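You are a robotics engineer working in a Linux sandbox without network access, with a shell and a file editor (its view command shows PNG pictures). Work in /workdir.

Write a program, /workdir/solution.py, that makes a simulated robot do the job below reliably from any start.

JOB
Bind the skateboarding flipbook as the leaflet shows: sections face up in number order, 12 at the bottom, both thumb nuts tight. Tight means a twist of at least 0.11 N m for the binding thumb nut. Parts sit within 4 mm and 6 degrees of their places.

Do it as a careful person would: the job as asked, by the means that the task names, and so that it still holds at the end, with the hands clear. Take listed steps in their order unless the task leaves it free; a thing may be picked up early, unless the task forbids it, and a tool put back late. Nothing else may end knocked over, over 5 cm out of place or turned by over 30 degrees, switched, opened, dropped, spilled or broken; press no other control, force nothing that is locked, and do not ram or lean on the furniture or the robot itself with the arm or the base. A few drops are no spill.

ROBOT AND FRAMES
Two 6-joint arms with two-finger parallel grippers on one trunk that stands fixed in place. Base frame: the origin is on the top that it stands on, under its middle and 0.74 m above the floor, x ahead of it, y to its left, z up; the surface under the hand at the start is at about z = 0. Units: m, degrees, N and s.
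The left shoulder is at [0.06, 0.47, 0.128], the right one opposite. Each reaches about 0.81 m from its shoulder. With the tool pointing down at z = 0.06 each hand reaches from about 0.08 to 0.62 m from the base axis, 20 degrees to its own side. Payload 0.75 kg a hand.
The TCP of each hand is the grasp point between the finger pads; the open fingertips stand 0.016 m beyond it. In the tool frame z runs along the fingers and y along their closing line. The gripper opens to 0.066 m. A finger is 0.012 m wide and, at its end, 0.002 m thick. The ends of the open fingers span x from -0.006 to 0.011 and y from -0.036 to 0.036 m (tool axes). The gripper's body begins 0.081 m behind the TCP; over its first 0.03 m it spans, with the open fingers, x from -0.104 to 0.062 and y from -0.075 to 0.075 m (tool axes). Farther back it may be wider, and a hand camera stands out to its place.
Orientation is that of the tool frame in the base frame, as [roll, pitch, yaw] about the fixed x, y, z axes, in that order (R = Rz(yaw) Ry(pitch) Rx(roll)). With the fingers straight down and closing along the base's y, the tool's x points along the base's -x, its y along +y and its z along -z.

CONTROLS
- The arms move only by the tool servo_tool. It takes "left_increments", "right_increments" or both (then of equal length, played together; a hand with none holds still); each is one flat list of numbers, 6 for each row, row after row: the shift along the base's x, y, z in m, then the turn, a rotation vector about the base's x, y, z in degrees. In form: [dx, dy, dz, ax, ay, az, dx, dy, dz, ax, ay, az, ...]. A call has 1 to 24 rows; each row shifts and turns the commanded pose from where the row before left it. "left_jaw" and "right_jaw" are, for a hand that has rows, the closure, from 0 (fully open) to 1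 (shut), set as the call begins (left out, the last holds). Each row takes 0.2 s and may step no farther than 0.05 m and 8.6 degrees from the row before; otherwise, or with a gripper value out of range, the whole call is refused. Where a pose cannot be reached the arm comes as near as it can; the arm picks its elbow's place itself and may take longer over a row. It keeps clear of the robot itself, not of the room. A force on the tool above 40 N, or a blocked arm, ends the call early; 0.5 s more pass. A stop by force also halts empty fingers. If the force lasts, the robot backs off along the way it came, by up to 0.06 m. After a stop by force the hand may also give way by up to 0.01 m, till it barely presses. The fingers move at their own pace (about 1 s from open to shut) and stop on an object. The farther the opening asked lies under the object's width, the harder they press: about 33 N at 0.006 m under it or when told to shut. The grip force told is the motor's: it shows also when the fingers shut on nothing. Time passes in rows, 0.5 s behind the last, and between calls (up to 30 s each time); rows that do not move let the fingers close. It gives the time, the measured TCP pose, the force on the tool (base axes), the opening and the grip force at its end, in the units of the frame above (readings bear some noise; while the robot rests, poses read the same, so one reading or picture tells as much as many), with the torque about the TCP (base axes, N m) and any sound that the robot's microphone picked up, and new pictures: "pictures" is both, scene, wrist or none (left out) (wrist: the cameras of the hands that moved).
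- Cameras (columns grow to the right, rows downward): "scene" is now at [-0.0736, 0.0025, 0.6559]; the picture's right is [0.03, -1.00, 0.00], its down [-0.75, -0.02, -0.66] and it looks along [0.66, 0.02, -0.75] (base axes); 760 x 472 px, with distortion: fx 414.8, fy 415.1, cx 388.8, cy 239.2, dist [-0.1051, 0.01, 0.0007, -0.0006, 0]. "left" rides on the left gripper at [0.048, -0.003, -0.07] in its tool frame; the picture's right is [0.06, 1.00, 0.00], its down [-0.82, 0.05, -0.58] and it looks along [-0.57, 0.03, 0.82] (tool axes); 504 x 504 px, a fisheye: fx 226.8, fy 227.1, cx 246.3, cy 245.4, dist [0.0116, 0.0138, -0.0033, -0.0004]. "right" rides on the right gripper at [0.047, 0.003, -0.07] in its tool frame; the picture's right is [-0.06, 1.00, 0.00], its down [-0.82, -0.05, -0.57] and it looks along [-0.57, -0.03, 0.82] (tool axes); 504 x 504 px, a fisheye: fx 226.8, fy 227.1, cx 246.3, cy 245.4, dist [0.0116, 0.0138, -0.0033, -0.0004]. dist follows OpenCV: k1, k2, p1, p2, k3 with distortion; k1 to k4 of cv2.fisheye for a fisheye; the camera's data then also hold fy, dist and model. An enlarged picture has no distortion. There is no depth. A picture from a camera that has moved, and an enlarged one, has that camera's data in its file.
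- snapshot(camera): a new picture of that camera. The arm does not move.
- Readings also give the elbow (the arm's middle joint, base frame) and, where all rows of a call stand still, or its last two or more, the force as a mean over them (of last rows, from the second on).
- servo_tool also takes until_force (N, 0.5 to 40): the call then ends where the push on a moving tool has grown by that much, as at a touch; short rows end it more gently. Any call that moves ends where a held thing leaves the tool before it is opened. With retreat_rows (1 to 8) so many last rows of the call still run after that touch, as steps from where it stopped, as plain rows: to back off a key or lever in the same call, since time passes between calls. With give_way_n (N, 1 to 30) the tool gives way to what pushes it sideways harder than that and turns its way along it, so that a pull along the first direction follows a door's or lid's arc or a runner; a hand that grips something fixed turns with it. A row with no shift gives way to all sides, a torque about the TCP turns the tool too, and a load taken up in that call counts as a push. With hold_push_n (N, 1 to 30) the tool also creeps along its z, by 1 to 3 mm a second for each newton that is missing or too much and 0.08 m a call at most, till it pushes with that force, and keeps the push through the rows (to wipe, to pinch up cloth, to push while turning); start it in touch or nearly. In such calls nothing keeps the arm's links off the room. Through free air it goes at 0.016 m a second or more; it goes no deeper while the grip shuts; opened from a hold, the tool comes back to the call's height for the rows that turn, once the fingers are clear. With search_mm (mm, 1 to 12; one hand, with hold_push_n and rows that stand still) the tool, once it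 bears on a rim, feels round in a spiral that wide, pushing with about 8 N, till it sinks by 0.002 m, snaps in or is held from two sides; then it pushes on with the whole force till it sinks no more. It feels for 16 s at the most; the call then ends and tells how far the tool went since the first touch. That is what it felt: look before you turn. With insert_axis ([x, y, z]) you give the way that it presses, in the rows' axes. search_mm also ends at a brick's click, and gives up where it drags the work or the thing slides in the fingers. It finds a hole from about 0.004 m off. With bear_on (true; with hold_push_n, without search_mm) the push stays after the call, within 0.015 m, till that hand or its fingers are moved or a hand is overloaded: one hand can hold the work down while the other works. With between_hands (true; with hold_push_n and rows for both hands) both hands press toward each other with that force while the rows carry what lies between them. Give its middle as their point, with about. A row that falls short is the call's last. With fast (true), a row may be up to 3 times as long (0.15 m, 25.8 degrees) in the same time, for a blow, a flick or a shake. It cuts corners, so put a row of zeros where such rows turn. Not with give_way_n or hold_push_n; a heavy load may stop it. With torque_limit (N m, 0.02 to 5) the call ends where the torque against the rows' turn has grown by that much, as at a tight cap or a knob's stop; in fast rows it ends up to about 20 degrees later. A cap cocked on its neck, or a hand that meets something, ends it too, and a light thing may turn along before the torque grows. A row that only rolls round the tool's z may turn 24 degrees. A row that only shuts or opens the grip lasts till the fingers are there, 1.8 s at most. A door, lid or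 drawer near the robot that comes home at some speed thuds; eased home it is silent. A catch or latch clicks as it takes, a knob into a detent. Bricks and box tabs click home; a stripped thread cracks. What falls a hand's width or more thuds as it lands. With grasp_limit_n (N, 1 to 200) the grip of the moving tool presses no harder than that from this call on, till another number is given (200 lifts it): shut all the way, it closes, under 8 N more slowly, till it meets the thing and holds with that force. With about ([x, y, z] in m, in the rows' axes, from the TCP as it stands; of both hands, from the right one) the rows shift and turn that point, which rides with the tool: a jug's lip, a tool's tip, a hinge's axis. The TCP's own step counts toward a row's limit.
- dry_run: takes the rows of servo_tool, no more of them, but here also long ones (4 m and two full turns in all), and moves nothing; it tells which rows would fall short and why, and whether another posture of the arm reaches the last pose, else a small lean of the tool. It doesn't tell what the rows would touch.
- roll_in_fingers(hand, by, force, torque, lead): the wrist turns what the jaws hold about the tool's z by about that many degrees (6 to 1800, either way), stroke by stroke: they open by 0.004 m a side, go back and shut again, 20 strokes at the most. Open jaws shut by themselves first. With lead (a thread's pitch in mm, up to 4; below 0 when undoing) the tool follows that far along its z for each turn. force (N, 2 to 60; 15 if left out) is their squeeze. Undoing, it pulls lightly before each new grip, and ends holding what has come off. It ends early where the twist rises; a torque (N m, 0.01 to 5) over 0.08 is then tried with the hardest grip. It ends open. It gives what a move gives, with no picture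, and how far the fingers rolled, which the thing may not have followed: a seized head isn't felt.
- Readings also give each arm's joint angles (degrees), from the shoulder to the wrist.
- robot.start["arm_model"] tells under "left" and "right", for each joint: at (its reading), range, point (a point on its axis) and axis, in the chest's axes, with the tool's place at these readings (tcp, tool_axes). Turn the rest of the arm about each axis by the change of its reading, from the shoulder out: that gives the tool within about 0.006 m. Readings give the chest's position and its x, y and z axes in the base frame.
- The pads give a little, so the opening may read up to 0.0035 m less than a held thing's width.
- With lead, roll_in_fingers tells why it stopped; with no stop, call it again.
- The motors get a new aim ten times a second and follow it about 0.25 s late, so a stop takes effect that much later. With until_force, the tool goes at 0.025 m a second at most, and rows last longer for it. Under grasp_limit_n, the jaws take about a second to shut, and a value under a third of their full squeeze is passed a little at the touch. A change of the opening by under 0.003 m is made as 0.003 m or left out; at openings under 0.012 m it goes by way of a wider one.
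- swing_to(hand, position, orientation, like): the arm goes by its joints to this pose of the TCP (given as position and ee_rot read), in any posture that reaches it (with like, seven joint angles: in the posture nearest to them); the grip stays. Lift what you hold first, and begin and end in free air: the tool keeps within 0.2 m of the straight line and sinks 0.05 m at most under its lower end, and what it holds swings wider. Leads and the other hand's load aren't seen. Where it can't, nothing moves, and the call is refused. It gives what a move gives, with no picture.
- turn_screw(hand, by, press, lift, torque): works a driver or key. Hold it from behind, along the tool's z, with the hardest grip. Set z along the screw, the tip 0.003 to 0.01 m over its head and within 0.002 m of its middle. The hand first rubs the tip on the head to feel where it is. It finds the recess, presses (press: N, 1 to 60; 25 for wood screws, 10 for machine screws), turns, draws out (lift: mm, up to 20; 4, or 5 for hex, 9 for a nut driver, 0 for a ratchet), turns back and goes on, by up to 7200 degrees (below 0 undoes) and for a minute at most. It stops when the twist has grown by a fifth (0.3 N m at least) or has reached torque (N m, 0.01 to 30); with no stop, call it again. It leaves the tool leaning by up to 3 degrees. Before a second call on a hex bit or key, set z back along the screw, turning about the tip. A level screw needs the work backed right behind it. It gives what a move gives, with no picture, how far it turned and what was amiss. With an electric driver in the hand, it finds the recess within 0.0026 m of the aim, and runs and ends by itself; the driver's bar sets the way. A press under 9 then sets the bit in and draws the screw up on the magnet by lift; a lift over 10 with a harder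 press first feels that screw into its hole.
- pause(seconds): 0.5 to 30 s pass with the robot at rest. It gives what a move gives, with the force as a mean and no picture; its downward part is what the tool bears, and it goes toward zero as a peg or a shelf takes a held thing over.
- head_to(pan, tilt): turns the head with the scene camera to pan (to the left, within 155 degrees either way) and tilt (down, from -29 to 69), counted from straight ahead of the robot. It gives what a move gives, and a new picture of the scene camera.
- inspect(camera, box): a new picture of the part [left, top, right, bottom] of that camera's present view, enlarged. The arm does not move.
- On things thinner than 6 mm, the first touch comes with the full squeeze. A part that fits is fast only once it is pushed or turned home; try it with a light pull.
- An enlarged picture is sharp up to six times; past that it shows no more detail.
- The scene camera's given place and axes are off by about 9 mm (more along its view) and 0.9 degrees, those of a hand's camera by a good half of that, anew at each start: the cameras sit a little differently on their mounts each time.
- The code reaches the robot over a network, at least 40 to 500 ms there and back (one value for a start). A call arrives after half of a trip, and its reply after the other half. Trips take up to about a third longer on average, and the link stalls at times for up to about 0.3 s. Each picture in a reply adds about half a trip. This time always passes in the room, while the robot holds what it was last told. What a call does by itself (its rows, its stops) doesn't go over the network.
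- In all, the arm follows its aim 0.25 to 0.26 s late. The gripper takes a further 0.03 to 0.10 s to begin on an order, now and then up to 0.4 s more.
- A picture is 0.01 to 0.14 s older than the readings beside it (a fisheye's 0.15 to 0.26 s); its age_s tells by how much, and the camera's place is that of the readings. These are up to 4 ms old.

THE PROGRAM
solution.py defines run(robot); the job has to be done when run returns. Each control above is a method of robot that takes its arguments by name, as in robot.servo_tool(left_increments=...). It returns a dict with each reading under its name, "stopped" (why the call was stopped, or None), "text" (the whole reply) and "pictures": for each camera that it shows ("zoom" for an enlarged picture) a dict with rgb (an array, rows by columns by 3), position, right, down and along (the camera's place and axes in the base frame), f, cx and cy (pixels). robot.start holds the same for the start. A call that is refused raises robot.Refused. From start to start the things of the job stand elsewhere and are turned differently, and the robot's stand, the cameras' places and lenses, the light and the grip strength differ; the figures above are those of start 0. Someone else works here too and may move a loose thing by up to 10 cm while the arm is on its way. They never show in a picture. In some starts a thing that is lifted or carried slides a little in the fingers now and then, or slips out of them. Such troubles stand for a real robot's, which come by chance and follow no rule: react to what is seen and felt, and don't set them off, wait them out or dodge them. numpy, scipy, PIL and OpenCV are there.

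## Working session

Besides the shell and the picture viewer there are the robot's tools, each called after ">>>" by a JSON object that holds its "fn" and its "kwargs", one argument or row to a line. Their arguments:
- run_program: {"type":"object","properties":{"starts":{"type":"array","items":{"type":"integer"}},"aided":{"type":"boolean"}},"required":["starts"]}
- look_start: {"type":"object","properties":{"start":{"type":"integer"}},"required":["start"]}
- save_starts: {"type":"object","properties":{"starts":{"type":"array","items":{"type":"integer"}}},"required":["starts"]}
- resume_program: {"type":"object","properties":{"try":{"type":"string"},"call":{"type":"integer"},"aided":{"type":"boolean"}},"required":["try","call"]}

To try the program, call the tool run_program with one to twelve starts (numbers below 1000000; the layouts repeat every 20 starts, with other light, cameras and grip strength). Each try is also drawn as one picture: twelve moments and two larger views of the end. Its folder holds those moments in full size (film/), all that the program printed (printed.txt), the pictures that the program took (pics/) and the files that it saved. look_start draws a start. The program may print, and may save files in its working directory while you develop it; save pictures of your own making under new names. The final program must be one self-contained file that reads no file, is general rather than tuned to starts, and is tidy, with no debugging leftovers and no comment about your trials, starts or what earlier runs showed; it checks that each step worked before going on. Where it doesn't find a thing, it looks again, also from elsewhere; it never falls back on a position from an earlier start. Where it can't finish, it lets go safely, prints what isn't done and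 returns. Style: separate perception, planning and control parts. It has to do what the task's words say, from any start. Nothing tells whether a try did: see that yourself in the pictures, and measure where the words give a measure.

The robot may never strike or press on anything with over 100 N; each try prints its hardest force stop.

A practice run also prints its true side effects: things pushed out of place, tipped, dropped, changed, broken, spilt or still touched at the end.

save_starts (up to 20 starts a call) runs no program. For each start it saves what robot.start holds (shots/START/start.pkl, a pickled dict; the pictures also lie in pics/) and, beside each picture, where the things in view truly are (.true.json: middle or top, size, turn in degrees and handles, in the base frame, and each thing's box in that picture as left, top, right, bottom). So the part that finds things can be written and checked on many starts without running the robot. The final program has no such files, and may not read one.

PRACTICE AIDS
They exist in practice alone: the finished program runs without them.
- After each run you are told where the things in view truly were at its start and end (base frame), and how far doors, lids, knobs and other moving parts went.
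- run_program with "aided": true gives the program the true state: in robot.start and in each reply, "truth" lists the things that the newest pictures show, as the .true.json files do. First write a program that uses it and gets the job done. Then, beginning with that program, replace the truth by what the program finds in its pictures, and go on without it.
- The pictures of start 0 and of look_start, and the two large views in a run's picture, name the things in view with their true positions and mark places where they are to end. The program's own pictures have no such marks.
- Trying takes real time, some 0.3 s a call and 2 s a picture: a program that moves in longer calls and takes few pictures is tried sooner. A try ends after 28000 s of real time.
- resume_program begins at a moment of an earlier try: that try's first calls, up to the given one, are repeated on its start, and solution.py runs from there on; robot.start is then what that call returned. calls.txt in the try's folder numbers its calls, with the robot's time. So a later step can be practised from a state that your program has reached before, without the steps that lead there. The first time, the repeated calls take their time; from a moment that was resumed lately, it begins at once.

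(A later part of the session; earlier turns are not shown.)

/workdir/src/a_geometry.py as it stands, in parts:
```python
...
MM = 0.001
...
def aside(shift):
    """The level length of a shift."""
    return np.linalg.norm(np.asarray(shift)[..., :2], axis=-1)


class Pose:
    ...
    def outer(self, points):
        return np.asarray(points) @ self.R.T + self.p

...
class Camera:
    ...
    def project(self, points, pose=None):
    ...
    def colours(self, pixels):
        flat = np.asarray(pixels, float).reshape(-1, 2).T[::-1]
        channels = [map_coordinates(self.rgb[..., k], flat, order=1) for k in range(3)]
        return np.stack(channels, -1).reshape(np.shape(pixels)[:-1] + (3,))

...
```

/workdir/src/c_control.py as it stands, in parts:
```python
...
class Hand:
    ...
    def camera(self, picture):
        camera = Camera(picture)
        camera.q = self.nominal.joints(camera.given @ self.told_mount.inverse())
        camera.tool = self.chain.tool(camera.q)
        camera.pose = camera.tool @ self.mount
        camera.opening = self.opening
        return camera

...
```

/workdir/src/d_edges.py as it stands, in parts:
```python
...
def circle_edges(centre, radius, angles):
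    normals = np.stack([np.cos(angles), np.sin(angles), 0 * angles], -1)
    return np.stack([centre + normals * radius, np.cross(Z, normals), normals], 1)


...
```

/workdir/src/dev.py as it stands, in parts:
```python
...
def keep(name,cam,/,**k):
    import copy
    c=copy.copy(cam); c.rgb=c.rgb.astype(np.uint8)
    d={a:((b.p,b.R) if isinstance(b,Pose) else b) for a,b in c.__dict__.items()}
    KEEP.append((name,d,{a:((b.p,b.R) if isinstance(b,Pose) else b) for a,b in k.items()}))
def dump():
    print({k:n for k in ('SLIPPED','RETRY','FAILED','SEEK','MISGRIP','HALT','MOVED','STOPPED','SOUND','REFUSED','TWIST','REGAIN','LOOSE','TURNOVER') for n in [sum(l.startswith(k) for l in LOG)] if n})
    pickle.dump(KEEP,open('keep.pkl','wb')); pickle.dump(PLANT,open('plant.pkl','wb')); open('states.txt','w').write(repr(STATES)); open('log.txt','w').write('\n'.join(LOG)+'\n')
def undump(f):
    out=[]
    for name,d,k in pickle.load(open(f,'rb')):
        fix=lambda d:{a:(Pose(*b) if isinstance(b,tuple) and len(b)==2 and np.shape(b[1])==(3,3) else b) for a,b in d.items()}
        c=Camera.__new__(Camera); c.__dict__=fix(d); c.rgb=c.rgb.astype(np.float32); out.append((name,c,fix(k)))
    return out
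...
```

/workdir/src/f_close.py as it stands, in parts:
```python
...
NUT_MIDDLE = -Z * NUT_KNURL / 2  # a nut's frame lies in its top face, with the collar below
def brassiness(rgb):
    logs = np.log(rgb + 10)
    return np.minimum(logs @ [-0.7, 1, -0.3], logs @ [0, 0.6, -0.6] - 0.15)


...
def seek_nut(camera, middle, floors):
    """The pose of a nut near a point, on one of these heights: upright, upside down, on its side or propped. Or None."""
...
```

```bash
cd /workdir && cat src/g2_arms.py; sed -n 1,250p src/h_job.py
```

```text
# ---------------------------------------------------------------- control: taking, laying down, screwing

PRESS = np.array([0, 0.55, 0.3, 0, 0, 0])  # joint leads that bear straight down with some newtons
EASE = -0.8 * SHOULDER  # takes back the lead with which the hand has come down
NUT_WIDTH = 2 * NUT_RADIUS - 1.5 * MM  # as the opening reads
SEATED_TWIST, AIMED_TWIST, PROVING_TWIST = 0.06, 0.145, 0.125  # N m beyond the twist of free running


class Arms:
    """Both hands, of which one at a time works over the mat."""

    def __init__(self, robot):
        self.hands = [Hand(robot, "left"), Hand(robot, "right")]
        self.busy = set(self.hands)
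        self.origins = {}  # the tool pose in which each hand last took something

    @staticmethod
    def rise(hand):
        """Goes up to carrying height, slowly at first."""
        if finger_height(hand.pose) < CARRY_HEIGHT - 20 * MM:
            hand.travel(hand.pose.moved(Z * 15 * MM), step=6 * MM, rest=0)
        if finger_height(hand.pose) < CARRY_HEIGHT - 5 * MM:
            hand.travel(aloft(hand.pose), rest=0)
        hand.regain_aim()

    def park(self, but=None):
        for hand in self.hands:
            if hand in self.busy and hand is not but:
                self.rise(hand)
                hand.travel(parking_pose(hand))
        self.busy = {but} - {None}

    def hover(self, hand, pose, **options):
        """Takes a hand across at carrying height and down to a pose."""
        self.park(but=hand)
        self.rise(hand)
        hand.travel(aloft(pose), pose, rest=2, **options)

    def choose(self, choices, poses_of, skip=0):
        """The best choice (a hand first) whose poses the robot lets that hand go through, but for so many."""
        possible = []
        for choice in choices:
            self.park(but=choice[0])
            if choice[0].can_reach(poses_of(*choice)):
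                possible.append(choice)
            if len(possible) > skip:
                break
        if not possible:
            raise Unfinished("a thing lies out of reach")
        return possible[skip % len(possible)]

    def take(self, hand, thing, grip, width, force, within=2.5 * MM):
        """Sinks round a thing from just above it, grips and lifts it. Returns whether that worked."""
        gap = hand.sink(grip) if aside(hand.miss(grip)) < within else np.inf
        log("down", hand.miss(grip) / UNITS)
        if gap > within:
            return False
        hand.hold(6, opening=0, grasp_limit_n=force)
        if abs(hand.opening - width) > 3 * MM:
            log("MISGRIP", hand.opening)
            return False
        hand.held, hand.held_width, self.origins[hand] = hand.pose.inverse() @ thing, hand.opening, hand.pose
        fault("lift", hand)  # dev
        return not hand.travel(aloft(grip), rest=2)

    def let_go(self, hand, opening, tool=None):
        """Lays down what a hand may hold, in this tool pose or where it was taken; opens and rises."""
        try:
            if hand.held_width:
                tool = tool or self.origins[hand]
                self.hover(hand, tool.moved(Z * 30 * MM))
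                hand.settle(tool.moved(Z * 10 * MM), 1.2 * MM)
                hand.sink(tool, 0)
        except Slipped:
            log("SLIPPED while laying down")
        hand.hold(4, opening=opening)
        self.rise(hand)


class NutDriver:
    """Turns a nut down its post, stroke by stroke, with an upright hand that bears on it."""

    def __init__(self, hand):
        self.hand, self.free_twists, self.drift = hand, [], np.zeros(3)
        self.seated, self.stops = False, 0  # stops: strokes in a row that ended on a tight nut

    def surround(self, grip):
        """Sinks round the nut. Returns whether the fingers are well placed."""
        hand = self.hand
        aimed = grip.moved(self.drift)
        gap = hand.close_in(aimed.moved(Z * 11 * MM), aimed, 0.7 * MM, 0)
        hand.play([hand.aim + EASE] * 2)
        miss = hand.miss(grip)[:3]
        if gap < np.inf:
            self.drift[:2] += 0.3 * miss[:2].clip(-MM, MM)
        log("around", watch.n, miss / MM, [n for n in watch.nuts if n[0][2] > .05][:2], tr("spine bar"))
        return aside(miss) < 1.6 * MM and abs(miss[2]) < 2 * MM

    def turn(self, lowest):
        """Turns the gripped nut for one stroke, or till it is tight. Returns whether it is."""
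        hand, turned, twists, zs = self.hand, 0, [], []
        aimed, tight = PROVING_TWIST if self.stops else AIMED_TWIST, False
        while turned < STROKE and not tight:
            step = 5 if self.seated else 12
            turned += step
            if hand.spin(step) or finger_height(hand.pose) < lowest:
                log("  TOO LOW or halted")
                break
            zs.append((finger_height(hand.pose) - lowest) / MM)  # dev
            twist = hand.twist - (np.median(self.free_twists) if len(self.free_twists) > 4 else 0.04)
            if self.seated:
                twists.append(twist)
                slipping = len(twists) > 14 and np.mean(twists[-6:]) > PROVING_TWIST
                tight = slipping or (len(twists) > 2 and np.mean(twists[-3:]) > aimed)
                self.seated = self.stops > 0 or len(twists) < 6 or np.mean(twists[-3:]) > 0.6 * SEATED_TWIST
            else:
                self.free_twists.append(hand.twist)
                self.seated, twists = twist > SEATED_TWIST, []
        log("  turned", turned, tight, np.round(twists, 2), np.round(self.free_twists[-10:], 2), "z", np.round(zs[:1] + zs[-1:], 1), hand.reply[hand.side + "_contact_force"])
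        return tight

    def stroke(self, top):
        """Grips the nut with this top, turns it, lets go and comes up."""
        hand = self.hand
        grip = driving_pose(hand, top)
        if self.surround(grip):
            hand.hold(2, opening=0, grasp_limit_n=200)
            if abs(hand.opening - NUT_WIDTH) < 2.5 * MM and not hand.play([hand.aim - EASE + PRESS] * 2):
                self.stops = self.stops + 1 if self.turn(top[2] - NUT_HEIGHT + 1.5 * MM) else 0
            if hand.aim_known:
                hand.play([hand.aim - PRESS] * 2)
            hand.hold(2, opening=NUT_OPENING)
        hand.travel(at_height(hand.pose, top[2] + 12 * MM), step=7 * MM)
        hand.regain_aim()
        hand.travel(at_height(grip, top[2] + 12 * MM), step=0.046)


# ---------------------------------------------------------------- the job

ROUNDS = 14  # of looking and trying, before a part is given up


class Part:
    def __init__(self, name, shape, number=None):
        self.name, self.shape, self.number = name, shape, number
        self.home = self.pose = None  # as it was laid out on its pad, and where it was last

    @property
    def pad(self):
        """Points that cover the top of its pad."""
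        return footprint(self.home.moved(-Z * self.shape.thickness), self.shape, 1.5 * MM, PAD_SHARE)

    @property
    def at_home(self):
        shift = self.pose.outer(self.shape.middle) - self.home.outer(self.shape.middle)
        return aside(shift) < min(20 * MM, self.shape.length / 3) and shift[2] > -6 * MM and self.pose.tilt < 4


class Scene:
    """What is known of the things on the table, and the looking that keeps it true."""

    def __init__(self, robot, arms):
        self.head, self.arms = Head(robot), arms
        self.loose = [Part(f"section {n}", SECTION, n) for n in reversed(NUMBERS)]  # in the order of binding
        self.loose += [Part("front cover", COVER), Part("spine bar", BAR)]
        self.bound, self.pads, self.jig = [], None, None
        self.nuts, self.tight_nuts = [], []  # the tops of the loose ones, and of those on the posts
        self.posts = {}  # as each hand sees them
        self.stack_top = JIG_FLOOR

    def survey(self):
        """Finds the jig and all the parts with the head."""
        self.arms.park()
        if not any(self.read_layout(view) for view in self.head.overviews()):
            raise Unfinished("the jig and the parts aren't all to be seen")
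        for part in self.loose:
            part.home = part.pose
        self.pads = np.vstack([part.pad for part in self.loose])

    def read_layout(self, view):
        head, rough = self.head, view.parts(SECTION)
        if len(rough) != len(NUMBERS):
            return False
        cameras = [head.look_closely(pose.outer(SECTION.middle)) for pose in rough]
        view = head.straighten(cameras, rough)
        better, jig = view.parts(SECTION), view.jig()
        if jig is None or len(better) != len(rough):
            return False
        poses = [head.measure(camera, min(better, key=lambda other: aside(other.p - pose.p)), SECTION, 0.01)
                 for camera, pose in zip(cameras, rough)]
        scores = np.array([read_number(camera, pose) for camera, pose in zip(cameras, poses)])
        for found, number in zip(*linear_sum_assignment(-scores[:, ::-1])):
            self.loose[number].pose = poses[found]
        self.jig = level([*jig.outer(-SECTION.middle)[:2], POST_TOP], np.median([pose.yaw for pose in poses]))
        for part in self.loose[len(NUMBERS):]:
            found = view.strays(part.shape, self.outlines(part), 1)
            if not found:
                return False
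            pose = level([*found[0].p[:2], PAD_TOP + part.shape.thickness], found[0].yaw)
            part.pose = head.measure(head.look_closely(pose.outer(part.shape.middle)), pose, part.shape, 0.01)
        self.nuts = self.free_nuts(view)
        return True

    def calibrate(self, hand):
        """Learns where a hand and its camera truly are from views of the sections, and finds the posts."""
        sections = [part.pose for part in self.loose if part.shape is SECTION]
        sightings, mounts = [], []
        self.arms.park(but=hand)
        views = calibration_poses(hand, np.mean([pose.outer(SECTION.middle) for pose in sections], 0))
        for pose in views + [pose.moved([-0.02, 0.02, 0.02]) for pose in views]:
            hand.travel(pose, rest=2)
            camera = hand.look()
            mount, agreed = locate_fingers(camera)
            if agreed > 0.8:
                mounts.append(hand.told_mount.to(mount))
            place = locate_camera(camera, sections)
            if place is not None:
                sightings.append((camera.q, place))
            if len(sightings) >= len(views) and len(mounts) > 2:
                break
        if len(sightings) < 3 or not mounts:
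            raise Unfinished(f"the {hand.side} hand's camera can't be calibrated")
        hand.chain, hand.mount = fit_arm(hand, sightings, hand.told_mount.moved(*np.split(np.median(mounts, 0), 2)))
        for shift in np.array([[0, -20, 25], [10, 0, 35], [-10, -35, 45]]) * MM:
            hand.travel(grip_pose(hand, self.jig.moved(shift)), rest=2)
            self.posts[hand] = find_posts(hand.look_closely(self.jig.p), self.jig, 20 * MM)
            if self.posts[hand] is not None:
                log("posts", hand.side, self.jig.to(self.posts[hand]) / UNITS)
                return
        raise Unfinished("the posts aren't to be seen")

    def place_for(self, hand, part):
        """A part's pose on top of the stack."""
        return self.posts[hand].moved(Z * (self.stack_top + part.shape.thickness - POST_TOP))

    def homes_for(self, part):
        """A part's poses on the free pads that fit it."""
        return [other.home for other in [part] + self.bound if other.shape.length == part.shape.length]

    def outlines(self, but):
        """The corners of the jig, the stack and the other loose parts."""
        book = [self.jig.moved(Z * (z - POST_TOP)).outer(SECTION.corners(border))
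                for z, border in ((PAD_TOP, 14 * MM), (self.stack_top, 4 * MM))]
        return book + [part.pose.outer(part.shape.corners(3 * MM)) for part in self.loose if part.pose and part is not but]

    def obstacles(self, but=None):
        """Points on top of what is in the way of the fingers."""
        points = [self.pads, self.jig.outer(HOLES)]
        points += [footprint(part.pose, part.shape, 0) for part in self.loose if part is not but]
        points += [footprint(self.jig.moved(Z * (z - POST_TOP)), SECTION, border) for z, border in ((JIG_RIM, 10 * MM), (self.stack_top, 0))]
        return np.vstack(points + [nut + grid(*[around(7, 7)] * 2, 0) * MM for nut in self.nuts + self.tight_nuts])

    def guesses(self, part):
        """Where a part may be: where it was last, else wherever the head sees its like."""
        yield level(part.pose.p, part.pose.yaw)
        self.arms.park()
        for view in self.head.overviews():
            yield from [spine_ahead(self.head.look_closely(pose.outer(part.shape.middle)), pose, part.shape)
                        for pose in view.strays(part.shape, self.outlines(part), 2)]
            self.arms.park()

    def seek(self, part):
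        """Finds a part anew. Returns the hand that saw it."""
        for guess in self.guesses(part):
            above = level([*guess.p[:2], POST_TOP], guess.yaw)
            try:
                hand, lean = self.arms.choose(part_grips(self.arms.hands, above, above), lambda *grip: [viewing_pose(*grip, above)])
            except Unfinished:
                continue
            self.arms.hover(hand, viewing_pose(hand, lean, above), opening=FULL_OPENING)
            heights = [5 * MM, 13 * MM, 21 * MM]
            if aside(guess.outer(part.shape.middle) - self.jig.outer(SECTION.middle)) < 100 * MM:
                heights += list(np.arange(JIG_RIM, POST_TOP + 8 * MM, 8 * MM))
            camera = hand.look()
            keep("seek", camera, guess=guess, name=part.name, heights=heights, truth=tr(part.name))
            log("SEEK", part.name, guess.outer(part.shape.middle) / MM, round(guess.yaw), tr(part.name))
            if lies_in_place(camera, self.place_for(hand, part), part):
                part.pose = self.place_for(hand, part)
                return hand
            rough = seek_bar(camera, guess) if part.shape is BAR else seek_card(camera, guess, part, heights)
            if rough:
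                camera = hand.look_closely(rough[0].outer(part.shape.middle), 60 if part.shape is BAR else 110)
                keep("seek2", camera, guess=rough[0], name=part.name, truth=tr(part.name))
                pose = refine_lying(camera, rough, part.shape)
                if pose is not None:
                    part.pose = pose
                    return hand
        raise Unfinished(f"the {part.name} is nowhere to be seen face up")

    def free_nuts(self, view):
        """The tops of the nuts that lie on the mat or on the book."""
        tops = []
        for pixel in (view.camera.project(place) for place in view.nuts()):
            high = view.camera.on_plane(pixel, self.stack_top + NUT_HEIGHT / 2)
            if not (np.abs(self.jig.inner(high) - SECTION.middle) < SECTION.corners()[0] - SECTION.middle)[:2].all():
                tops.append(view.camera.on_plane(pixel, MAT_TOP + 0.7 * NUT_HEIGHT) + Z * 0.3 * NUT_HEIGHT)
            elif aside(self.jig.outer(HOLES) - high).min() > 15 * MM:
                tops.append(high + Z * (NUT_HEIGHT / 2 - BAR.thickness))
        log("nuts", np.array(tops) / MM)
        return tops

    def view_nut(self, top, skip=0):
        """Takes a hand to where its camera sees a nut with this top. Returns the hand."""
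        hand, tool = self.arms.choose(nut_views(self.arms.hands, top, self.obstacles()), lambda _, tool: [tool], skip)
        self.arms.hover(hand, tool, opening=FULL_OPENING)
        return hand

    def views_for_nuts(self):
        """Top views from the hand at work, then from the head, then from all round the book."""
        for hand in self.arms.busy:
            yield TopView(hand.look(), hand.pose.p, (0.18, 0.18))
        self.arms.park()
        yield from self.head.overviews()
        for corner in self.jig.outer(SECTION.corners(30 * MM)) * [1, 1, 0] + Z * JIG_FLOOR:
            yield TopView(self.view_nut(corner).look(), corner, (0.18, 0.18))

    def seek_nuts(self, count):
        """Finds so many loose nuts anew."""
        self.nuts = []
        for view in self.views_for_nuts():
            keep("nuts", view.camera)
            self.nuts += [top for top in self.free_nuts(view) if all(aside(top - known) > 25 * MM for known in self.nuts)]
            if len(self.nuts) >= count:
                break

    def examine_nut(self, top):
        """The pose of a loose nut, however it lies, with its top about here. Or None."""
        obstacles = self.obstacles()
        floors = {MAT_TOP, *obstacles[aside(obstacles - top) < 15 * MM, 2].round(3)}
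        floors |= {self.stack_top - BAR.thickness} if max(floors) > JIG_RIM + 3 * MM else set()
        for skip in (0, 4, 9):
            camera = self.view_nut(top, skip).look_closely(top, 45)
            keep("examine", camera, top=Pose(top), floors=list(floors), truth=watch.nuts)
            nut = seek_nut(camera, top + NUT_MIDDLE, floors)
            log("  truth", watch.nuts)
            if nut is not None:
                return nut
        return None

    def free_spots(self):
        """Places on the mat, midway between two of the sections' empty pads, with nothing near them."""
        pads, obstacles = [part.pad.mean(0) for part in self.bound if part.shape is SECTION], self.obstacles()
        spots = [np.r_[(a + b)[:2] / 2, MAT_TOP] for a, b in combinations(pads, 2) if aside(a - b) < 150 * MM]
        return [spot for spot in spots if aside(obstacles - spot).min() > 35 * MM]


class Stacker:
    """Threads the flat parts over the posts."""

    def __init__(self, arms, scene):
        self.arms, self.scene = arms, scene

    def stack(self, part):
        scene, failed_picks = self.scene, 0
        watch.held = part.name  # dev
        for _ in range(ROUNDS):
            at_home, threaded = part.at_home, False
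            hand, *grip = self.choose_grip(part, failed_picks) if at_home else self.choose_stray_grip(part, failed_picks)
            log("==", part.name, hand.side, grip[0] if at_home else ("STRAY", part.pose.inner(grip[0].p) / MM), watch.n, watch.clock)
            try:
                if not at_home:
                    failed_picks = 0 if self.bring_home(hand, *grip, part) else failed_picks + 1
                elif self.pick(hand, *grip, part):
                    threaded = self.thread(hand, part)
                else:
                    failed_picks += 1
            except Slipped:
                part.pose = hand.load
                log("SLIPPED", watch.n, part.pose.p / MM, tr(part.name))
            self.arms.let_go(hand, FULL_OPENING)
            if threaded:
                hand.hold()
                part.pose = scene.place_for(hand, part)
                camera = hand.look()
                keep("done", camera, name=part.name, posts=scene.posts[hand], top=scene.stack_top)
                threaded = lies_in_place(camera, part.pose, part)
            if not threaded:
                log("FAILED", hand.opening, tr(part.name))
                holes = scene.posts[scene.seek(part)].inner(part.pose.outer(HOLES))
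                threaded = aside(holes - HOLES).max() < 3.5 * MM and holes[:, 2].max() < -MM
            if threaded:
                log("done", tr(part.name))
                scene.loose.remove(part)
                scene.bound.append(part)
                scene.stack_top += part.shape.thickness
                return
        raise Unfinished(f"the {part.name} won't go over the posts")
```

```bash
cd /workdir && sed -n 251,600p src/h_job.py; cat src/dev.py src/x4.py
```

```text
    def choose_grip(self, part, skip):
        pose, jig = level(part.pose.p, part.pose.yaw), self.scene.jig

        def poses_of(hand, lean):
            return way_between(grip_pose(hand, pose, lean), at_height(grip_pose(hand, jig, lean), JIG_FLOOR))

        return self.arms.choose(part_grips(self.arms.hands, pose, jig), poses_of, skip)

    def choose_stray_grip(self, part, skip):
        choices = stray_grips(self.arms.hands, part, self.scene.homes_for(part), self.scene.obstacles(but=part))
        return self.arms.choose(choices, lambda _, grip, release, *rest: way_between(grip, release), 3 * skip)

    def bring_home(self, hand, grip, release, home, width, part):
        """Lays a stray part on a pad, where the fingers can get round it. Returns whether it was taken."""
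        clear = at_height(grip, part.pose.outer(part.shape.corners())[:, 2].max() + 6 * MM)
        self.arms.hover(hand, clear.moved(Z * 20 * MM), opening=opening_for(width))
        hand.close_in(clear, grip.moved(Z * 3 * MM), MM, 0)
        if not self.arms.take(hand, part.pose, grip, width, 15, 5 * MM):
            return False
        self.arms.let_go(hand, opening_for(width), release)
        part.pose = part.home = home
        return True

    def pick(self, hand, lean, part):
        """Takes a part up from its pad. Returns whether it is in the hand."""
        part.pose = level(part.pose.p, part.pose.yaw)
        self.arms.hover(hand, grip_pose(hand, part.pose, lean).moved(Z * 35 * MM), opening=FULL_OPENING)
        for look in range(4):
            camera = hand.look()
            pose = fit_lying(camera, part.pose, part.shape)
            if pose is None:
                keep("absent", camera, part=part.pose, name=part.name)
                return False
            log("card", part.pose.to(pose) / UNITS)
            part.pose, grip = pose, grip_pose(hand, pose, lean, part.shape.grip_depth)
            clear = at_height(grip, pose.p[2] + 4 * MM)
            if np.linalg.norm(hand.miss(clear)[:3]) > 3 * MM or aside(hand.miss(clear)) > 1.8 * MM:
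                hand.settle(clear, 1.2 * MM)
            else:
                break
        return part.at_home and self.arms.take(hand, part.pose, grip, PART_WIDTH, 15)

    @staticmethod
    def check_load(hand, part, closely=True):
        """Finds the held part anew in the fingers. Returns the picture, or None if it isn't found."""
        camera = hand.look_closely(hand.load.p) if closely else hand.look()
        keep("look", camera, held=hand.held, name=part.name)
        held = fit_held(camera, hand.held, part.shape) or fit_held(camera, hand.held, part.shape, 12, 36)
        hand.held = held or hand.held
        return held and camera

    def thread(self, hand, part):
        """Lowers a held part over the posts and lets it go. Returns whether it came so far."""
        scene, shape, taken = self.scene, part.shape, hand.held

        def tool_for(clearance, back=0.0):
            return scene.posts[hand] @ Pose([0, -back, shape.thickness + clearance]) @ hand.held.inverse()

        def well_held(camera):
            return camera is not None and np.linalg.norm(taken.to(hand.held)[3:]) < 16

        if not well_held(self.check_load(hand, part, closely=False)):
            return False
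        fault("carry", hand)  # dev
        self.arms.hover(hand, tool_for(20 * MM, 22 * MM))
        for _ in range(5):
            hand.approach(tool_for(5 * MM, 22 * MM))
            fault("beside", hand)  # dev
            camera = self.check_load(hand, part)
            if not well_held(camera):
                return False
            known, posts = scene.posts[hand], find_posts(camera, scene.posts[hand], 5 * MM)
            if posts is not None and abs(posts.p[2] - known.p[2]) < 3 * MM:
                log("posts", known.to(posts) / UNITS, posts.p / MM)
                scene.posts[hand] = level(posts.p + Z * 0.6 * (known.p - posts.p), posts.yaw)
            hand.travel(tool_for(14 * MM), rest=0)
            fault("over", hand)  # dev
            down = tool_for(-4.5 * MM)
            down = at_height(down, max(finger_height(down), scene.stack_top - 1.5 * MM))
            if hand.close_in(tool_for(3 * MM), down, 0.5 * MM, 2 * MM) < np.inf:
                log("on", hand.miss(down) / UNITS, hand.reply[hand.side + "_contact_force"])
                if self.check_load(hand, part) is None:
                    return False
                sunk = scene.posts[hand].p[2] + shape.thickness - hand.load.outer(HOLES)[:, 2]
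                log("sunk", sunk / MM, tr(part.name))
                if sunk.mean() > 2.3 * MM and sunk.min() > 1.8 * MM:
                    low = min(finger_height(hand.pose), max(JIG_RIM - 2 * MM, scene.stack_top))
                    hand.sink(at_height(hand.pose, low), 0)
                    hand.hold(4, opening=FULL_OPENING)
                    return True
            log("RETRY")
            hand.travel(hand.pose.moved(Z * 20 * MM), step=6 * MM)
            hand.regain_aim()
            hand.travel(tool_for(20 * MM, 22 * MM), rest=0)
        return False


class Fastener:
    """Screws the thumb nuts onto the posts."""

    def __init__(self, arms, scene):
        self.arms, self.scene = arms, scene
        self.bare = list(HOLES)  # the posts without a tight nut

    def fasten(self):
        """Gets one more nut tight."""
        scene, hole, tried = self.scene, self.bare[0], []
        watch.held = None  # dev
        for _ in range(ROUNDS):
            if len(scene.nuts) < len(self.bare):
                scene.seek_nuts(len(self.bare))
            nut = scene.examine_nut(scene.nuts.pop(0)) if scene.nuts else None
            if nut is None:
                continue
            failures = sum(np.linalg.norm(nut.p - place) < 4 * MM for place in tried)
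            tried.append(nut.p)
            if nut.tilt > 15:
                self.turn_over(nut, failures)
            elif self.bring_nut(nut.p, hole, failures) and self.tighten(hole):
                scene.tight_nuts.append(scene.jig.outer(self.bare.pop(0)) + Z * NUT_HEIGHT)
                return
        raise Unfinished("no nut could be set on a post")

    def turn_over(self, nut, skip):
        """Lays a toppled nut on a free spot, more nearly upright."""
        scene, arms = self.scene, self.arms

        def poses_of(hand, taking, laying, spot):
            return way_between(turning_grip(nut, taking), holding_pose(spot + Z * NUT_RADIUS, laying))

        hand, taking, laying, spot = arms.choose(turning_ways(arms.hands, nut, scene.free_spots(), scene.obstacles()), poses_of, skip)
        log("TURNOVER", hand.side, nut.R[:, 2], taking[:, 2], laying[:, 2], (laying @ taking.T @ nut.R)[:, 2], spot, watch.n)
        arms.hover(hand, turning_grip(nut, taking).moved(Z * 35 * MM), opening=NUT_OPENING)
        for _ in range(3):
            hand.settle(turning_grip(nut, taking).moved(Z * 21 * MM), 0.8 * MM)
            camera = hand.look_closely(nut.p, 60)
            keep("lying", camera, guess=nut)
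            seen, agreed = fit_lying_nut(camera, nut, 5)
            log("  lying nut", round(agreed, 2), nut.to(seen) / UNITS)
            nut = seen if agreed > 0.6 else nut
            grip = turning_grip(nut, taking)
            if aside(hand.miss(grip)) < 1.3 * MM:
                break
        width = NUT_HEIGHT - 1.5 * MM if abs(taking[:, 1] @ nut.R[:, 2]) > 0.7 else NUT_WIDTH
        try:
            if arms.take(hand, nut, grip, width, 20):
                axes = laying @ hand.held.R
                release = Pose(spot + Z * (nut_depth(axes) - MM), axes) @ Pose(-NUT_MIDDLE) @ hand.held.inverse()
                hand.travel(aloft(Pose(spot, upright(laying))), rest=0)
                arms.let_go(hand, NUT_OPENING, release)
                log("  laid", watch.n, watch.nuts)
                scene.nuts.insert(0, spot + Z * NUT_HEIGHT)
                return
        except Slipped:
            log("SLIPPED", watch.n, watch.nuts)
        arms.let_go(hand, NUT_OPENING)

    @staticmethod
    def see_nut(hand, guess, reach=6, rise=4.5, tilt=10):
        camera = hand.look_closely(guess.p, 60)
        keep("nut", camera, guess=guess)
        return fit_nut(camera, guess, reach, rise, tilt)

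    def bring_nut(self, top, hole, skip):
        """Takes an upright nut to a post. Returns whether it left the hand there."""
        post = self.scene.jig.outer(hole)

        def poses_of(hand, axes):
            return way_between(nut_grip_pose(top, axes), nut_grip_pose(post + Z * NUT_HEIGHT, axes))

        hand, axes = self.arms.choose(nut_grips(self.arms.hands, top, post, self.scene.obstacles()), poses_of, skip)
        log("== nut", hand.side, axes[:, 0], watch.n, watch.clock)
        try:
            mounted = self.pick(hand, axes, top) and self.set_on_post(hand, hole)
        except Slipped:
            log("SLIPPED", watch.n, watch.nuts)
            mounted = aside(hand.load.p - post) < 10 * MM
        self.arms.let_go(hand, NUT_OPENING)
        return mounted

    def pick(self, hand, axes, top):
        """Takes a nut up. Returns whether it is in the hand."""
        self.arms.hover(hand, nut_grip_pose(top, axes).moved(Z * 30 * MM), opening=NUT_OPENING + 4 * MM)
        for reach in (9, 3, 3, 3):
            nut = self.see_nut(hand, level(top), reach, 1, 0.3)
            if nut is None:
                return False
            top, grip = nut.p, nut_grip_pose(nut.p, axes)
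            clear = at_height(grip, top[2] + 4 * MM)
            if np.linalg.norm(hand.miss(clear)[:3]) > 3 * MM or aside(hand.miss(clear)) > 1.3 * MM:
                hand.settle(clear, 0.8 * MM)
            else:
                break
        return self.arms.take(hand, nut, grip, NUT_WIDTH, 20)

    def check_load(self, hand):
        """Finds the held nut anew in the fingers. Returns whether it is found."""
        nut = self.see_nut(hand, hand.load) or self.see_nut(hand, hand.load, 9, 9, 25)
        hand.held = hand.pose.inverse() @ nut if nut else hand.held
        return nut is not None

    def set_on_post(self, hand, hole):
        """Sets the held nut on a post, whose thread catches it, and lets go. Returns whether it came so far."""
        post = self.scene.posts[hand].outer(hole)

        def tool_for(clearance, back=0.0):
            tool = level(post + Z * (NUT_HEIGHT + clearance), hand.load.yaw) @ hand.held.inverse()
            return tool.moved(-back * unit(tool.R[:, 0] * [1, 1, 0]))

        if not self.check_load(hand):
            return False
        fault("nut carry", hand)  # dev
        self.arms.hover(hand, tool_for(22 * MM, 20 * MM))
        for back, clearance in np.array([[20, 8], [26, 14], [20, 8], [16, 20]]) * MM:
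            hand.approach(tool_for(clearance, back))
            fault("nut beside", hand)  # dev
            camera = hand.look_closely(post, 90)
            keep("post", camera, post=level(post))
            tip = find_post(camera, post, 5 * MM)
            log("post", tip is not None and (tip - post) / MM)
            if not self.check_load(hand):
                return False
            if tip is None:
                continue
            post = tip
            hand.travel(tool_for(22 * MM), rest=0)
            for _ in range(3):
                if hand.close_in(tool_for(9 * MM), tool_for(4 * MM), 0.5 * MM, 0) == np.inf:
                    break
                miss, (step, left) = hand.miss(tool_for(0)), hand.onward_step(tool_for(0))
                log("on", miss / UNITS, left / UNITS, watch.nuts)
                if miss[2] > -1.5 * MM or (aside(miss) < 1.5 * MM and aside(left) < 0.7 * MM):
                    hand.play([hand.aim + step * share for share in (0.5, 1)] + [hand.aim + step + 0.7 * PRESS] * 4)
                    log("pressed", hand.miss(tool_for(0)) / UNITS, watch.nuts)
                    hand.play([hand.aim - 0.7 * PRESS] * 2)
                    hand.hold(2, opening=NUT_OPENING)
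                    return True
        return False

    def tighten(self, hole):
        """Turns the nut on a post down till two strokes in a row find it tight. Returns False if none is on it."""
        def top_for(hand):
            return self.scene.posts[hand].outer(hole) + Z * NUT_HEIGHT

        def poses_of(hand):
            grip = driving_pose(hand, top_for(hand))
            return [aloft(grip), grip.moved(-Z * 5 * MM)]

        hands = sorted(self.arms.hands, key=lambda hand: -reach_to_spare(hand, poses_of(hand)))
        hand, = self.arms.choose([(hand,) for hand in hands], poses_of)
        driver, top, tops, unseen = NutDriver(hand), top_for(hand), [], 0
        self.arms.hover(hand, driving_pose(hand, top).moved(Z * 22 * MM), opening=NUT_OPENING)
        for _ in range(45):
            nut = self.see_nut(hand, level(top))
            unseen = unseen + 1 if nut is None else 0
            if unseen > 2:
                return False
            if nut is None:
                hand.travel(driving_pose(hand, top).moved(np.array([0, 0, 22]) * MM + (-1) ** unseen * 6 * MM * np.ones(3)), rest=2)
                continue
            if not tops and nut.tilt > 2 and aside(nut.p - top) > 2.5 * MM:  # the thread hasn't caught it
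                log("LOOSE", nut.p - top, nut.tilt, watch.nuts)
                self.scene.nuts.insert(0, nut.p)
                return False
            if driver.stops > 1 and nut.tilt < 2.5:
                log("TWIST", watch.nuts, tr("spine bar"))
                return True
            if nut.tilt < 2.5 or not tops:
                tops.append(nut.p)
            top = np.r_[np.median(tops[-5:], 0)[:2], np.median(tops[-3:], 0)[2]]
            driver.stroke(top)
        raise Unfinished("a nut doesn't come tight")


def run(robot):
    watch(robot)  # dev
    arms = Arms(robot)
    scene = Scene(robot, arms)
    stacker, fastener = Stacker(arms, scene), Fastener(arms, scene)
    try:
        scene.survey()
        for hand in arms.hands:
            scene.calibrate(hand)
        while scene.loose:
            save_state(arms, scene, fastener)  # dev
            stacker.stack(scene.loose[0])
        while fastener.bare:
            save_state(arms, scene, fastener)  # dev
            fastener.fasten()
    except (Unfinished, robot.Refused) as error:
        missing = [part.name for part in scene.loose] + ["thumb nut"] * len(fastener.bare)
        print(f"Stopped: {error}. Not bound: {', '.join(missing)}.")
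        for hand in arms.hands:
            if hand.held_width:
                arms.let_go(hand, min(hand.held_width + 10 * MM, FULL_OPENING))
    finally:  # dev
        dump()  # dev
    arms.park()
import pickle
np.set_printoptions(precision=2,suppress=True,linewidth=170)
KEEP=[]
LOG=[]
def log(*a): LOG.append(' '.join(str(x) for x in a))
def keep(name,cam,/,**k):
    import copy
    c=copy.copy(cam); c.rgb=c.rgb.astype(np.uint8)
    d={a:((b.p,b.R) if isinstance(b,Pose) else b) for a,b in c.__dict__.items()}
    KEEP.append((name,d,{a:((b.p,b.R) if isinstance(b,Pose) else b) for a,b in k.items()}))
def dump():
    print({k:n for k in ('SLIPPED','RETRY','FAILED','SEEK','MISGRIP','HALT','MOVED','STOPPED','SOUND','REFUSED','TWIST','REGAIN','LOOSE','TURNOVER') for n in [sum(l.startswith(k) for l in LOG)] if n})
    pickle.dump(KEEP,open('keep.pkl','wb')); pickle.dump(PLANT,open('plant.pkl','wb')); open('states.txt','w').write(repr(STATES)); open('log.txt','w').write('\n'.join(LOG)+'\n')
def undump(f):
    out=[]
    for name,d,k in pickle.load(open(f,'rb')):
        fix=lambda d:{a:(Pose(*b) if isinstance(b,tuple) and len(b)==2 and np.shape(b[1])==(3,3) else b) for a,b in d.items()}
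        c=Camera.__new__(Camera); c.__dict__=fix(d); c.rgb=c.rgb.astype(np.float32); out.append((name,c,fix(k)))
    return out
UNITS=np.array([MM,MM,MM,1,1,1])
WORDS='one two three four five six seven eight nine ten eleven twelve'.split()
SEEN={}; KEYS=set()
def short(n):
    return 'section %d'%(WORDS.index(n.split()[-1])+1) if n.startswith('card section') else n
def watch(robot):
    for name in ('servo_tool','snapshot','inspect','head_to','pause','swing_to','dry_run'):
        def wrap(f,name=name):
            def g(**k):
                r=f(**k); watch.n+=1; watch.clock=r.get('clock',watch.clock)
                for l in r.get('text','').split('\n'):
                    if any(w in l.lower() for w in ('sound','heard','thud','crack','click','microph')) or ('short' in l and name!='dry_run'): log('SOUND',watch.n,l[:200])
                if r.get('stopped'): log('STOPPED',watch.n,r['stopped'])
                nuts=[]; moved=[]
                for t in r.get('truth') or []:
                    n=short(t['name'])
                    if 'nut' in n: nuts.append(t); continue
                    o=SEEN.get(n)
                    if o is not None and n!=watch.held and np.linalg.norm(np.array(o['centre'])-t['centre'])>.0035: moved.append((n,o['centre'],t['centre'],t['yaw'],t['tilt']))
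                    SEEN[n]=t
                if moved: log('MOVED',watch.n,len(moved),*moved[0])
                for t in nuts:
                    c=np.array(t['centre'])
                    if c[2]<.03 and all(np.linalg.norm(c-k)>.004 for k in watch.spots): watch.spots.append(c); log('NUTAT',watch.n,t['centre'],t['tilt'])
                if nuts: watch.nuts=[(t['centre'],t['yaw'],t['tilt']) for t in nuts]
                return r
            return g
        setattr(robot,name,wrap(getattr(robot,name)))
    watch.n=0; watch.spots=[]; watch.held=None; watch.clock=0; watch.nuts=[]
def tr(name):
    t=SEEN.get(name); return t and (t['centre'],t['yaw'],t['tilt'])
PLANT=[]; STATES={}; FAULTS=[]
def plant(h,aims):
    if aims is not None: PLANT.append(dict(side=h.side,aim0=h.aim.copy(),q0=h.q.copy(),aims=np.array(aims),known=h.aim_known,t0=watch.clock))
    else: PLANT[-1].update(q=h.q.copy(),t=watch.clock,n=watch.n,force=h.reply[h.side+'_contact_force'],opening=h.opening)
def fault(where,hand):
    if FAULTS and FAULTS[0][0]==where:
        f=FAULTS.pop(0); log('FAULT',f)
        if len(f)>1: hand.travel(aloft(hand.pose).moved(np.array(f[1])*MM,f[2]),rest=2)
        w=hand.held_width; hand.hold(2,opening=min(w+.011,.066)); hand.hold(3,opening=.01); hand.held_width=w; hand.hold()
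def save_state(arms,s,f):
    P=lambda p:(p.p.tolist(),p.R.tolist())
    STATES[watch.n]=dict(jig=P(s.jig),nuts=[list(map(float,n)) for n in s.nuts],corr=P(s.head.correction),top=s.stack_top,pads=s.pads[::37].round(4).tolist(),bare=len(f.bare),
      bound=[P(p.home) for p in s.bound],loose=[(p.name,P(p.home),P(p.pose)) for p in s.loose],
      hands=[dict(errors=h.chain.errors.tolist(),aim=h.aim.tolist(),told=P(h.told_mount),mount=P(h.mount),posts=P(s.posts[h])) for h in arms.hands])
    log('STATE',watch.n)
def resume(robot):
    d=STATE[min(STATE,key=lambda t:abs(t-robot.start['clock']))]; watch(robot); arms=Arms(robot); s=Scene(robot,arms); f=Fastener(arms,s); f.bare=f.bare[2-d['bare']:]
    s.jig=Pose(*d['jig']); s.tight_nuts=[s.jig.outer(h)+Z*NUT_HEIGHT for h in HOLES[:2-d['bare']]]; s.nuts=[np.array(n) for n in d['nuts']]; s.head.correction=Pose(*d['corr']); s.stack_top=d['top']; s.pads=np.array(d['pads'])
    if len(d.get('bound',[]))==14: s.pads=np.vstack([footprint(Pose(*a).moved(-Z*p.shape.thickness),p.shape,1.5*MM,PAD_SHARE) for p,a in zip(s.loose,d['bound'])])
    s.bound=s.loose[:len(s.loose)-len(d['loose'])]
    for p,a in zip(s.bound,d.get('bound',[])): p.home=Pose(*a)
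    s.bound=[p for p in s.bound if p.home]
    s.loose=s.loose[len(s.loose)-len(d['loose']):]
    for p,(n,a,b) in zip(s.loose,d['loose']): p.home,p.pose=Pose(*a),Pose(*b)
    for h,e in zip(arms.hands,d['hands']):
        h.chain=Chain(h.side,e['errors'])
        h.look(); h.told_mount=Pose(*e['told']); h.mount=Pose(*e['mount']); s.posts[h]=Pose(*e['posts'])
    return arms,s,Stacker(arms,s),f
def run(robot):
    import traceback
    arms,scene,stacker,fastener=resume(robot)
    rng=np.random.default_rng(int(robot.start['clock'])+SEED)
    try:
        def tighten(hole):
            print('set',watch.nuts); return True
        fastener.tighten=tighten
        global fault
        left=[5]; global ROUNDS; ROUNDS=24
        def fault(where,hand):
            if where!='nut carry' or not left[0]: return
            left[0]-=1
            p=scene.jig.p+[rng.uniform(-.06,.13),rng.uniform(-.15,.07),0]
            lean=rng.choice([35,40,-50,-60]); out=hand.pose.p-hand.chain.shoulder
            tool=at_height(Pose(p,attitude(hand,lean,rng.uniform(-50,50)+(180 if lean<0 else 0)+hand.chain.sign*-25)),.115)
            log('FAULT',p,lean); hand.travel(Pose(tool.p,upright(tool.R)),tool,rest=2)
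            w=hand.held_width; hand.hold(2,opening=w+.011); hand.hold(8,opening=.01); hand.held_width=w
            print('dropped',[(n[0],n[2]) for n in watch.nuts]); hand.hold()
        t=watch.n; fastener.fasten(); print('ok',watch.n-t)
    except Exception as e:
        print('FAIL',repr(e)); log(traceback.format_exc())
    dump()
    arms.park()
SEED=0
```

```bash
cd /workdir && cat o34.py o31.py devall.py | cut -c1-260; ls runs | tail -8; nproc
```

```text
exec(open('devall.py').read())
import sys,time
for r in sys.argv[1:]:
    E=[k for k in undump(f'runs/{r}/keep.pkl') if k[0]=='examine']
    for n,c,k in E[:21]:
        t=min(k['truth'],key=lambda t:aside(np.array(t[0])-k['top'].p)); print(t[2],end=' ')
        seek_nut(c,k['top'].p+NUT_MIDDLE,k['floors'])
exec(open('devall.py').read()); exec(open('src/state.py').read())
import time
class H: pass
def world(d):
    hands=[]
    for side,e in zip(('left','right'),d['hands']):
        h=H(); h.side=side; h.chain=Chain(side,e['errors']); h.mount=Pose(*e['mount']); hands.append(h)
    s=Scene.__new__(Scene); s.loose=[]; s.jig=Pose(*d['jig']); s.nuts=[np.array(d['nuts'][1])]; s.tight_nuts=[]; s.stack_top=d['top']
    s.bound=[Part('',sh) for sh in [SECTION]*12+[COVER,BAR]]
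    for p,a in zip(s.bound,d['bound']): p.home=Pose(*a)
    s.pads=np.vstack([p.pad for p in s.bound])
    return hands,s
if __name__=='__main__':
    hands,s=world(STATE[706.6]); ob=s.obstacles()
    R=turn(Z*-90)@turn(X*90); nut=Pose([.283,.106,.026],R); print(R[:,2])
    for h in hands:
        t=time.time(); w,pad,f=turning_place(h,s.free_spots(),ob); print(h.side,w,pad,f,time.time()-t)
        for lean in (30,-45): tool=holding_pose(pad+Z*.009,attitude(h,lean,f)); print(lean,h.chain.joints(tool),ease(h,tool,ob))
    t=time.time(); W=turning_ways(hands,nut,s.free_spots(),ob); print(time.time()-t)
    for h,a,b,pad in W[:6]: print(h.side,a[:,2],b[:,2],(b@a.T@R)[:,2],h.chain.joints(turning_grip(nut,a)))
exec(''.join(open('/workdir/src/'+f).read() for f in ('a_geometry.py','b_kinematics.py','c_control.py','d_edges.py','e_survey.py','f_close.py','g_plan.py','g2_arms.py','h_job.py','dev.py')))
from mos import mos
def log(*a): print(*a)
def bgr(c,name=''):
    im=np.ascontiguousarray(np.clip(c.rgb[...,::-1],0,255).astype(np.uint8)); cv2.putText(im,name,(3,16),0,.55,(0,0,255),1); return im
035_start91
036_start81
037_start81
038_start81
039_start82
040_start82
041_start88
042_start84
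2
```

```bash
cd /workdir && cat > o36.py <<'EOF'
exec(open('devall.py').read())
import sys,time,os
def log(*a): pass
def nut_colour(camera,pose):
    ang=np.linspace(0,2*np.pi,16,endpoint=False)
    pts=np.vstack([circle_edges(-Z*d*MM,r*MM,ang)[:,0] for d,r in ((1,7),(5,7),(9,7),(5,4.5))])
    return camera.colours(camera.project(pose.outer(pts)))
ims=[];res=[]
for r in sys.argv[1:]:
    E=[k for k in undump(f'runs/{r}/keep.pkl') if k[0]=='examine']
    for i,(n,c,k) in enumerate(E[:24]):
        t=min(k['truth'],key=lambda t:aside(np.array(t[0])-k['top'].p)) if k['truth'] else ([0,0,0],0,0)
        seek_nut(c,k['top'].p+NUT_MIDDLE,k['floors'])
        pose,ag=max(seek_nut.fits,key=lambda f:f[1])
        col=nut_colour(c,pose); b=brassiness(col)
        m=np.median(col,0)
        print(r[:3],i,'true',round(aside(np.array(t[0])-pose.outer(NUT_MIDDLE))/MM),round((pose.outer(NUT_MIDDLE)[2]-t[0][2])/MM),round(t[2]),'fit',round(pose.tilt),round(ag,2),'brass',np.percentile(b,[20,50,80]).round(2),m.round(),np.round(sorted(k['floors']),3),flush=True)
        res.append((r,i,[(p.p,p.R,a) for p,a in seek_nut.fits]))
pickle.dump(res,open('o36_%s.pkl'%sys.argv[1][:3],'wb'))
EOF
(timeout 560 python o36.py 042_start84 > o36a.txt &  timeout 560 python o36.py 041_start88 040_start82 > o36b.txt; wait); cat o36a.txt o36b.txt
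```

```text
042 0 true 6 1 0 fit 1 0.84 brass [0.1  0.11 0.13] [127.  99.  36.] [0.01]
042 1 true 4 1 0 fit 0 0.86 brass [0.1  0.11 0.14] [157. 127.  51.] [0.01]
042 2 true 4 0 50 fit 52 0.94 brass [0.08 0.1  0.11] [176. 138.  54.] [0.01 0.03 0.06 0.06]
042 3 true 4 0 0 fit 1 0.87 brass [0.09 0.1  0.15] [140. 108.  40.] [0.01]
042 4 true 5 1 50 fit 50 0.82 brass [0.08 0.1  0.12] [121.  90.  29.] [0.01 0.02]
042 5 true 120 1 0 fit 90 0.67 brass [-0.07 -0.05 -0.03] [113.  87.  56.] [0.01 0.03 0.06 0.06]
042 6 true 121 2 0 fit 89 0.61 brass [-0.14 -0.07 -0.03] [139. 113.  78.] [0.01 0.03 0.06 0.06]
042 7 true 139 56 0 fit 57 0.74 brass [-0.09 -0.09 -0.08] [199. 154. 115.] [0.01 0.03 0.06 0.06]
042 8 true 5 0 0 fit 0 0.87 brass [0.1  0.1  0.14] [159. 126.  48.] [0.01]
042 9 true 3 0 90 fit 90 0.93 brass [0.09 0.12 0.23] [149. 114.  41.] [0.01 0.02]
042 10 true 3 1 0 fit 1 0.86 brass [0.09 0.1  0.19] [189. 155.  68.] [0.01]
042 11 true 3 0 0 fit 0 0.83 brass [0.09 0.1  0.15] [181. 148.  64.] [0.01]
042 12 true 10 24 90 fit 56 0.85 brass [-0.14 -0.07 -0.04] [159. 119.  73.] [0.01 0.03 0.06 0.06]
042 13 true 268 1 90 fit 89 0.63 brass [-0.06 -0.05 -0.05] [237. 191. 139.] [0.01 0.02]
042 14 true 272 2 90 fit 59 0.69 brass [-0.06 -0.05 -0.05] [237. 192. 140.] [0.01 0.02]
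042 15 true 267 9 90 fit 59 0.73 brass [-0.03 -0.02 -0.02] [255. 237. 191.] [0.01 0.02]
042 16 true 4 1 90 fit 92 0.9 brass [0.04 0.1  0.15] [148. 118.  41.] [0.01 0.03 0.06 0.06]
042 17 true 4 0 90 fit 92 0.94 brass [0.09 0.11 0.16] [140. 110.  40.] [0.01 0.03]
042 18 true 4 2 90 fit 92 0.89 brass [0.03 0.09 0.16] [157. 126.  44.] [0.01 0.03 0.06 0.06]
042 19 true 5 1 90 fit 90 0.93 brass [0.08 0.12 0.17] [165. 136.  52.] [0.01]
042 20 true 4 1 0 fit 0 0.83 brass [0.09 0.1  0.14] [140. 111.  42.] [0.01]
041 0 true 19 0 0 fit 1 0.83 brass [0.1  0.11 0.14] [173. 137.  52.] [0.01]
041 1 true 19 3 0 fit 1 0.75 brass [0.06 0.1  0.11] [162. 125.  47.] [0.01 0.03 0.06 0.06]
041 2 true 17 1 90 fit 90 0.91 brass [0.11 0.13 0.22] [175. 145.  57.] [0.01]
041 3 true 17 1 90 fit 89 0.88 brass [0.11 0.13 0.15] [194. 169.  75.] [0.01]
041 4 true 34 51 0 fit 55 0.63 brass [-0.14 -0.13 -0.13] [236. 228. 219.] [0.01 0.03 0.06 0.06]
041 5 true 70 49 0 fit 50 0.59 brass [-0.15 -0.09 -0.04] [137. 120. 122.] [0.01 0.03 0.06 0.06]
041 6 true 46 2 0 fit 82 0.69 brass [-0.12 -0.06 -0.05] [178. 144. 105.] [0.01 0.03 0.06 0.06]
041 7 true 17 1 90 fit 91 0.92 brass [0.01 0.12 0.14] [193. 170.  77.] [0.01]
041 8 true 17 1 90 fit 90 0.92 brass [0.   0.12 0.15] [186. 160.  70.] [0.01]
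041 9 true 16 0 0 fit 1 0.75 brass [0.1  0.1  0.14] [199. 164.  71.] [0.01]
041 10 true 17 1 90 fit 91 0.95 brass [0.08 0.13 0.22] [161. 140.  53.] [0.01]
041 11 true 19 1 90 fit 89 0.9 brass [0.12 0.14 0.17] [203. 176.  78.] [0.01]
041 12 true 19 0 0 fit 0 0.83 brass [0.12 0.13 0.17] [190. 165.  75.] [0.01]
041 13 true 18 0 0 fit 1 0.8 brass [0.1  0.1  0.12] [203. 163.  65.] [0.01]
041 14 true 17 1 90 fit 90 0.93 brass [-0.02  0.12  0.15] [204. 182.  84.] [0.01]
041 15 true 17 1 90 fit 90 0.91 brass [0.   0.12 0.16] [195. 172.  78.] [0.01]
041 16 true 17 1 90 fit 90 0.93 brass [0.02 0.12 0.16] [185. 164.  74.] [0.01]
041 17 true 17 1 90 fit 89 0.83 brass [0.11 0.14 0.16] [213. 187.  87.] [0.01]
041 18 true 17 1 90 fit 90 0.97 brass [-0.01  0.12  0.15] [198. 172.  77.] [0.01]
041 19 true 19 1 90 fit 90 0.88 brass [0.1  0.12 0.16] [223. 180.  74.] [0.01]
041 20 true 17 0 0 fit 1 0.78 brass [0.1  0.11 0.17] [197. 163.  65.] [0.01]
040 0 true 19 0 0 fit 1 0.93 brass [-0.13  0.12  0.15] [232. 221. 118.] [0.01]
040 1 true 18 2 0 fit 1 0.81 brass [0.11 0.13 0.18] [141. 110.  38.] [0.01]
040 2 true 22 1 0 fit 1 0.86 brass [0.11 0.12 0.16] [189. 155.  64.] [0.01]
040 3 true 22 1 0 fit 0 0.81 brass [0.11 0.12 0.2 ] [197. 163.  67.] [0.01]
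040 4 true 21 -1 180 fit 179 0.84 brass [0.11 0.12 0.27] [185. 147.  55.] [0.01]
040 5 true 20 1 90 fit 89 0.93 brass [0.1  0.13 0.24] [180. 148.  59.] [0.01]
040 6 true 20 1 0 fit 0 0.87 brass [0.12 0.13 0.16] [165. 141.  62.] [0.01]
040 7 true 17 1 50 fit 50 0.86 brass [0.11 0.12 0.13] [176. 143.  55.] [0.01]
040 8 true 17 1 50 fit 51 0.88 brass [0.12 0.15 0.26] [141. 116.  34.] [0.01]
040 9 true 16 1 50 fit 51 0.94 brass [0.1  0.14 0.22] [149. 125.  46.] [0.01]
040 10 true 17 2 0 fit 0 0.87 brass [0.02 0.11 0.14] [207. 178.  81.] [0.01]
040 11 true 18 1 50 fit 51 0.88 brass [0.1  0.12 0.14] [182. 148.  58.] [0.01]
040 12 true 16 1 50 fit 51 0.87 brass [0.12 0.17 0.26] [131. 106.  31.] [0.01]
040 13 true 16 1 50 fit 51 0.92 brass [0.1  0.13 0.23] [164. 131.  51.] [0.01]
040 14 true 18 0 180 fit 179 0.86 brass [0.11 0.12 0.26] [181. 147.  59.] [0.01]
040 15 true 20 1 90 fit 90 0.93 brass [0.09 0.13 0.18] [157. 130.  47.] [0.01]
040 16 true 19 1 0 fit 0 0.87 brass [0.11 0.12 0.18] [133. 103.  34.] [0.01]
040 17 true 19 2 50 fit 52 0.91 brass [0.11 0.17 0.23] [142. 121.  39.] [0.01]
040 18 true 18 1 50 fit 51 0.87 brass [0.12 0.13 0.16] [155. 122.  42.] [0.01]
040 19 true 22 0 50 fit 52 0.9 brass [0.13 0.18 0.23] [151. 125.  42.] [0.01]
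040 20 true 20 2 50 fit 52 0.87 brass [0.12 0.16 0.24] [141. 119.  40.] [0.01]
040 21 true 18 2 50 fit 50 0.88 brass [0.12 0.13 0.15] [185. 147.  51.] [0.01]
040 22 true 22 -1 50 fit 52 0.9 brass [0.13 0.18 0.27] [131. 110.  35.] [0.01]
040 23 true 20 2 50 fit 51 0.87 brass [0.12 0.15 0.23] [137. 117.  40.] [0.01]
```

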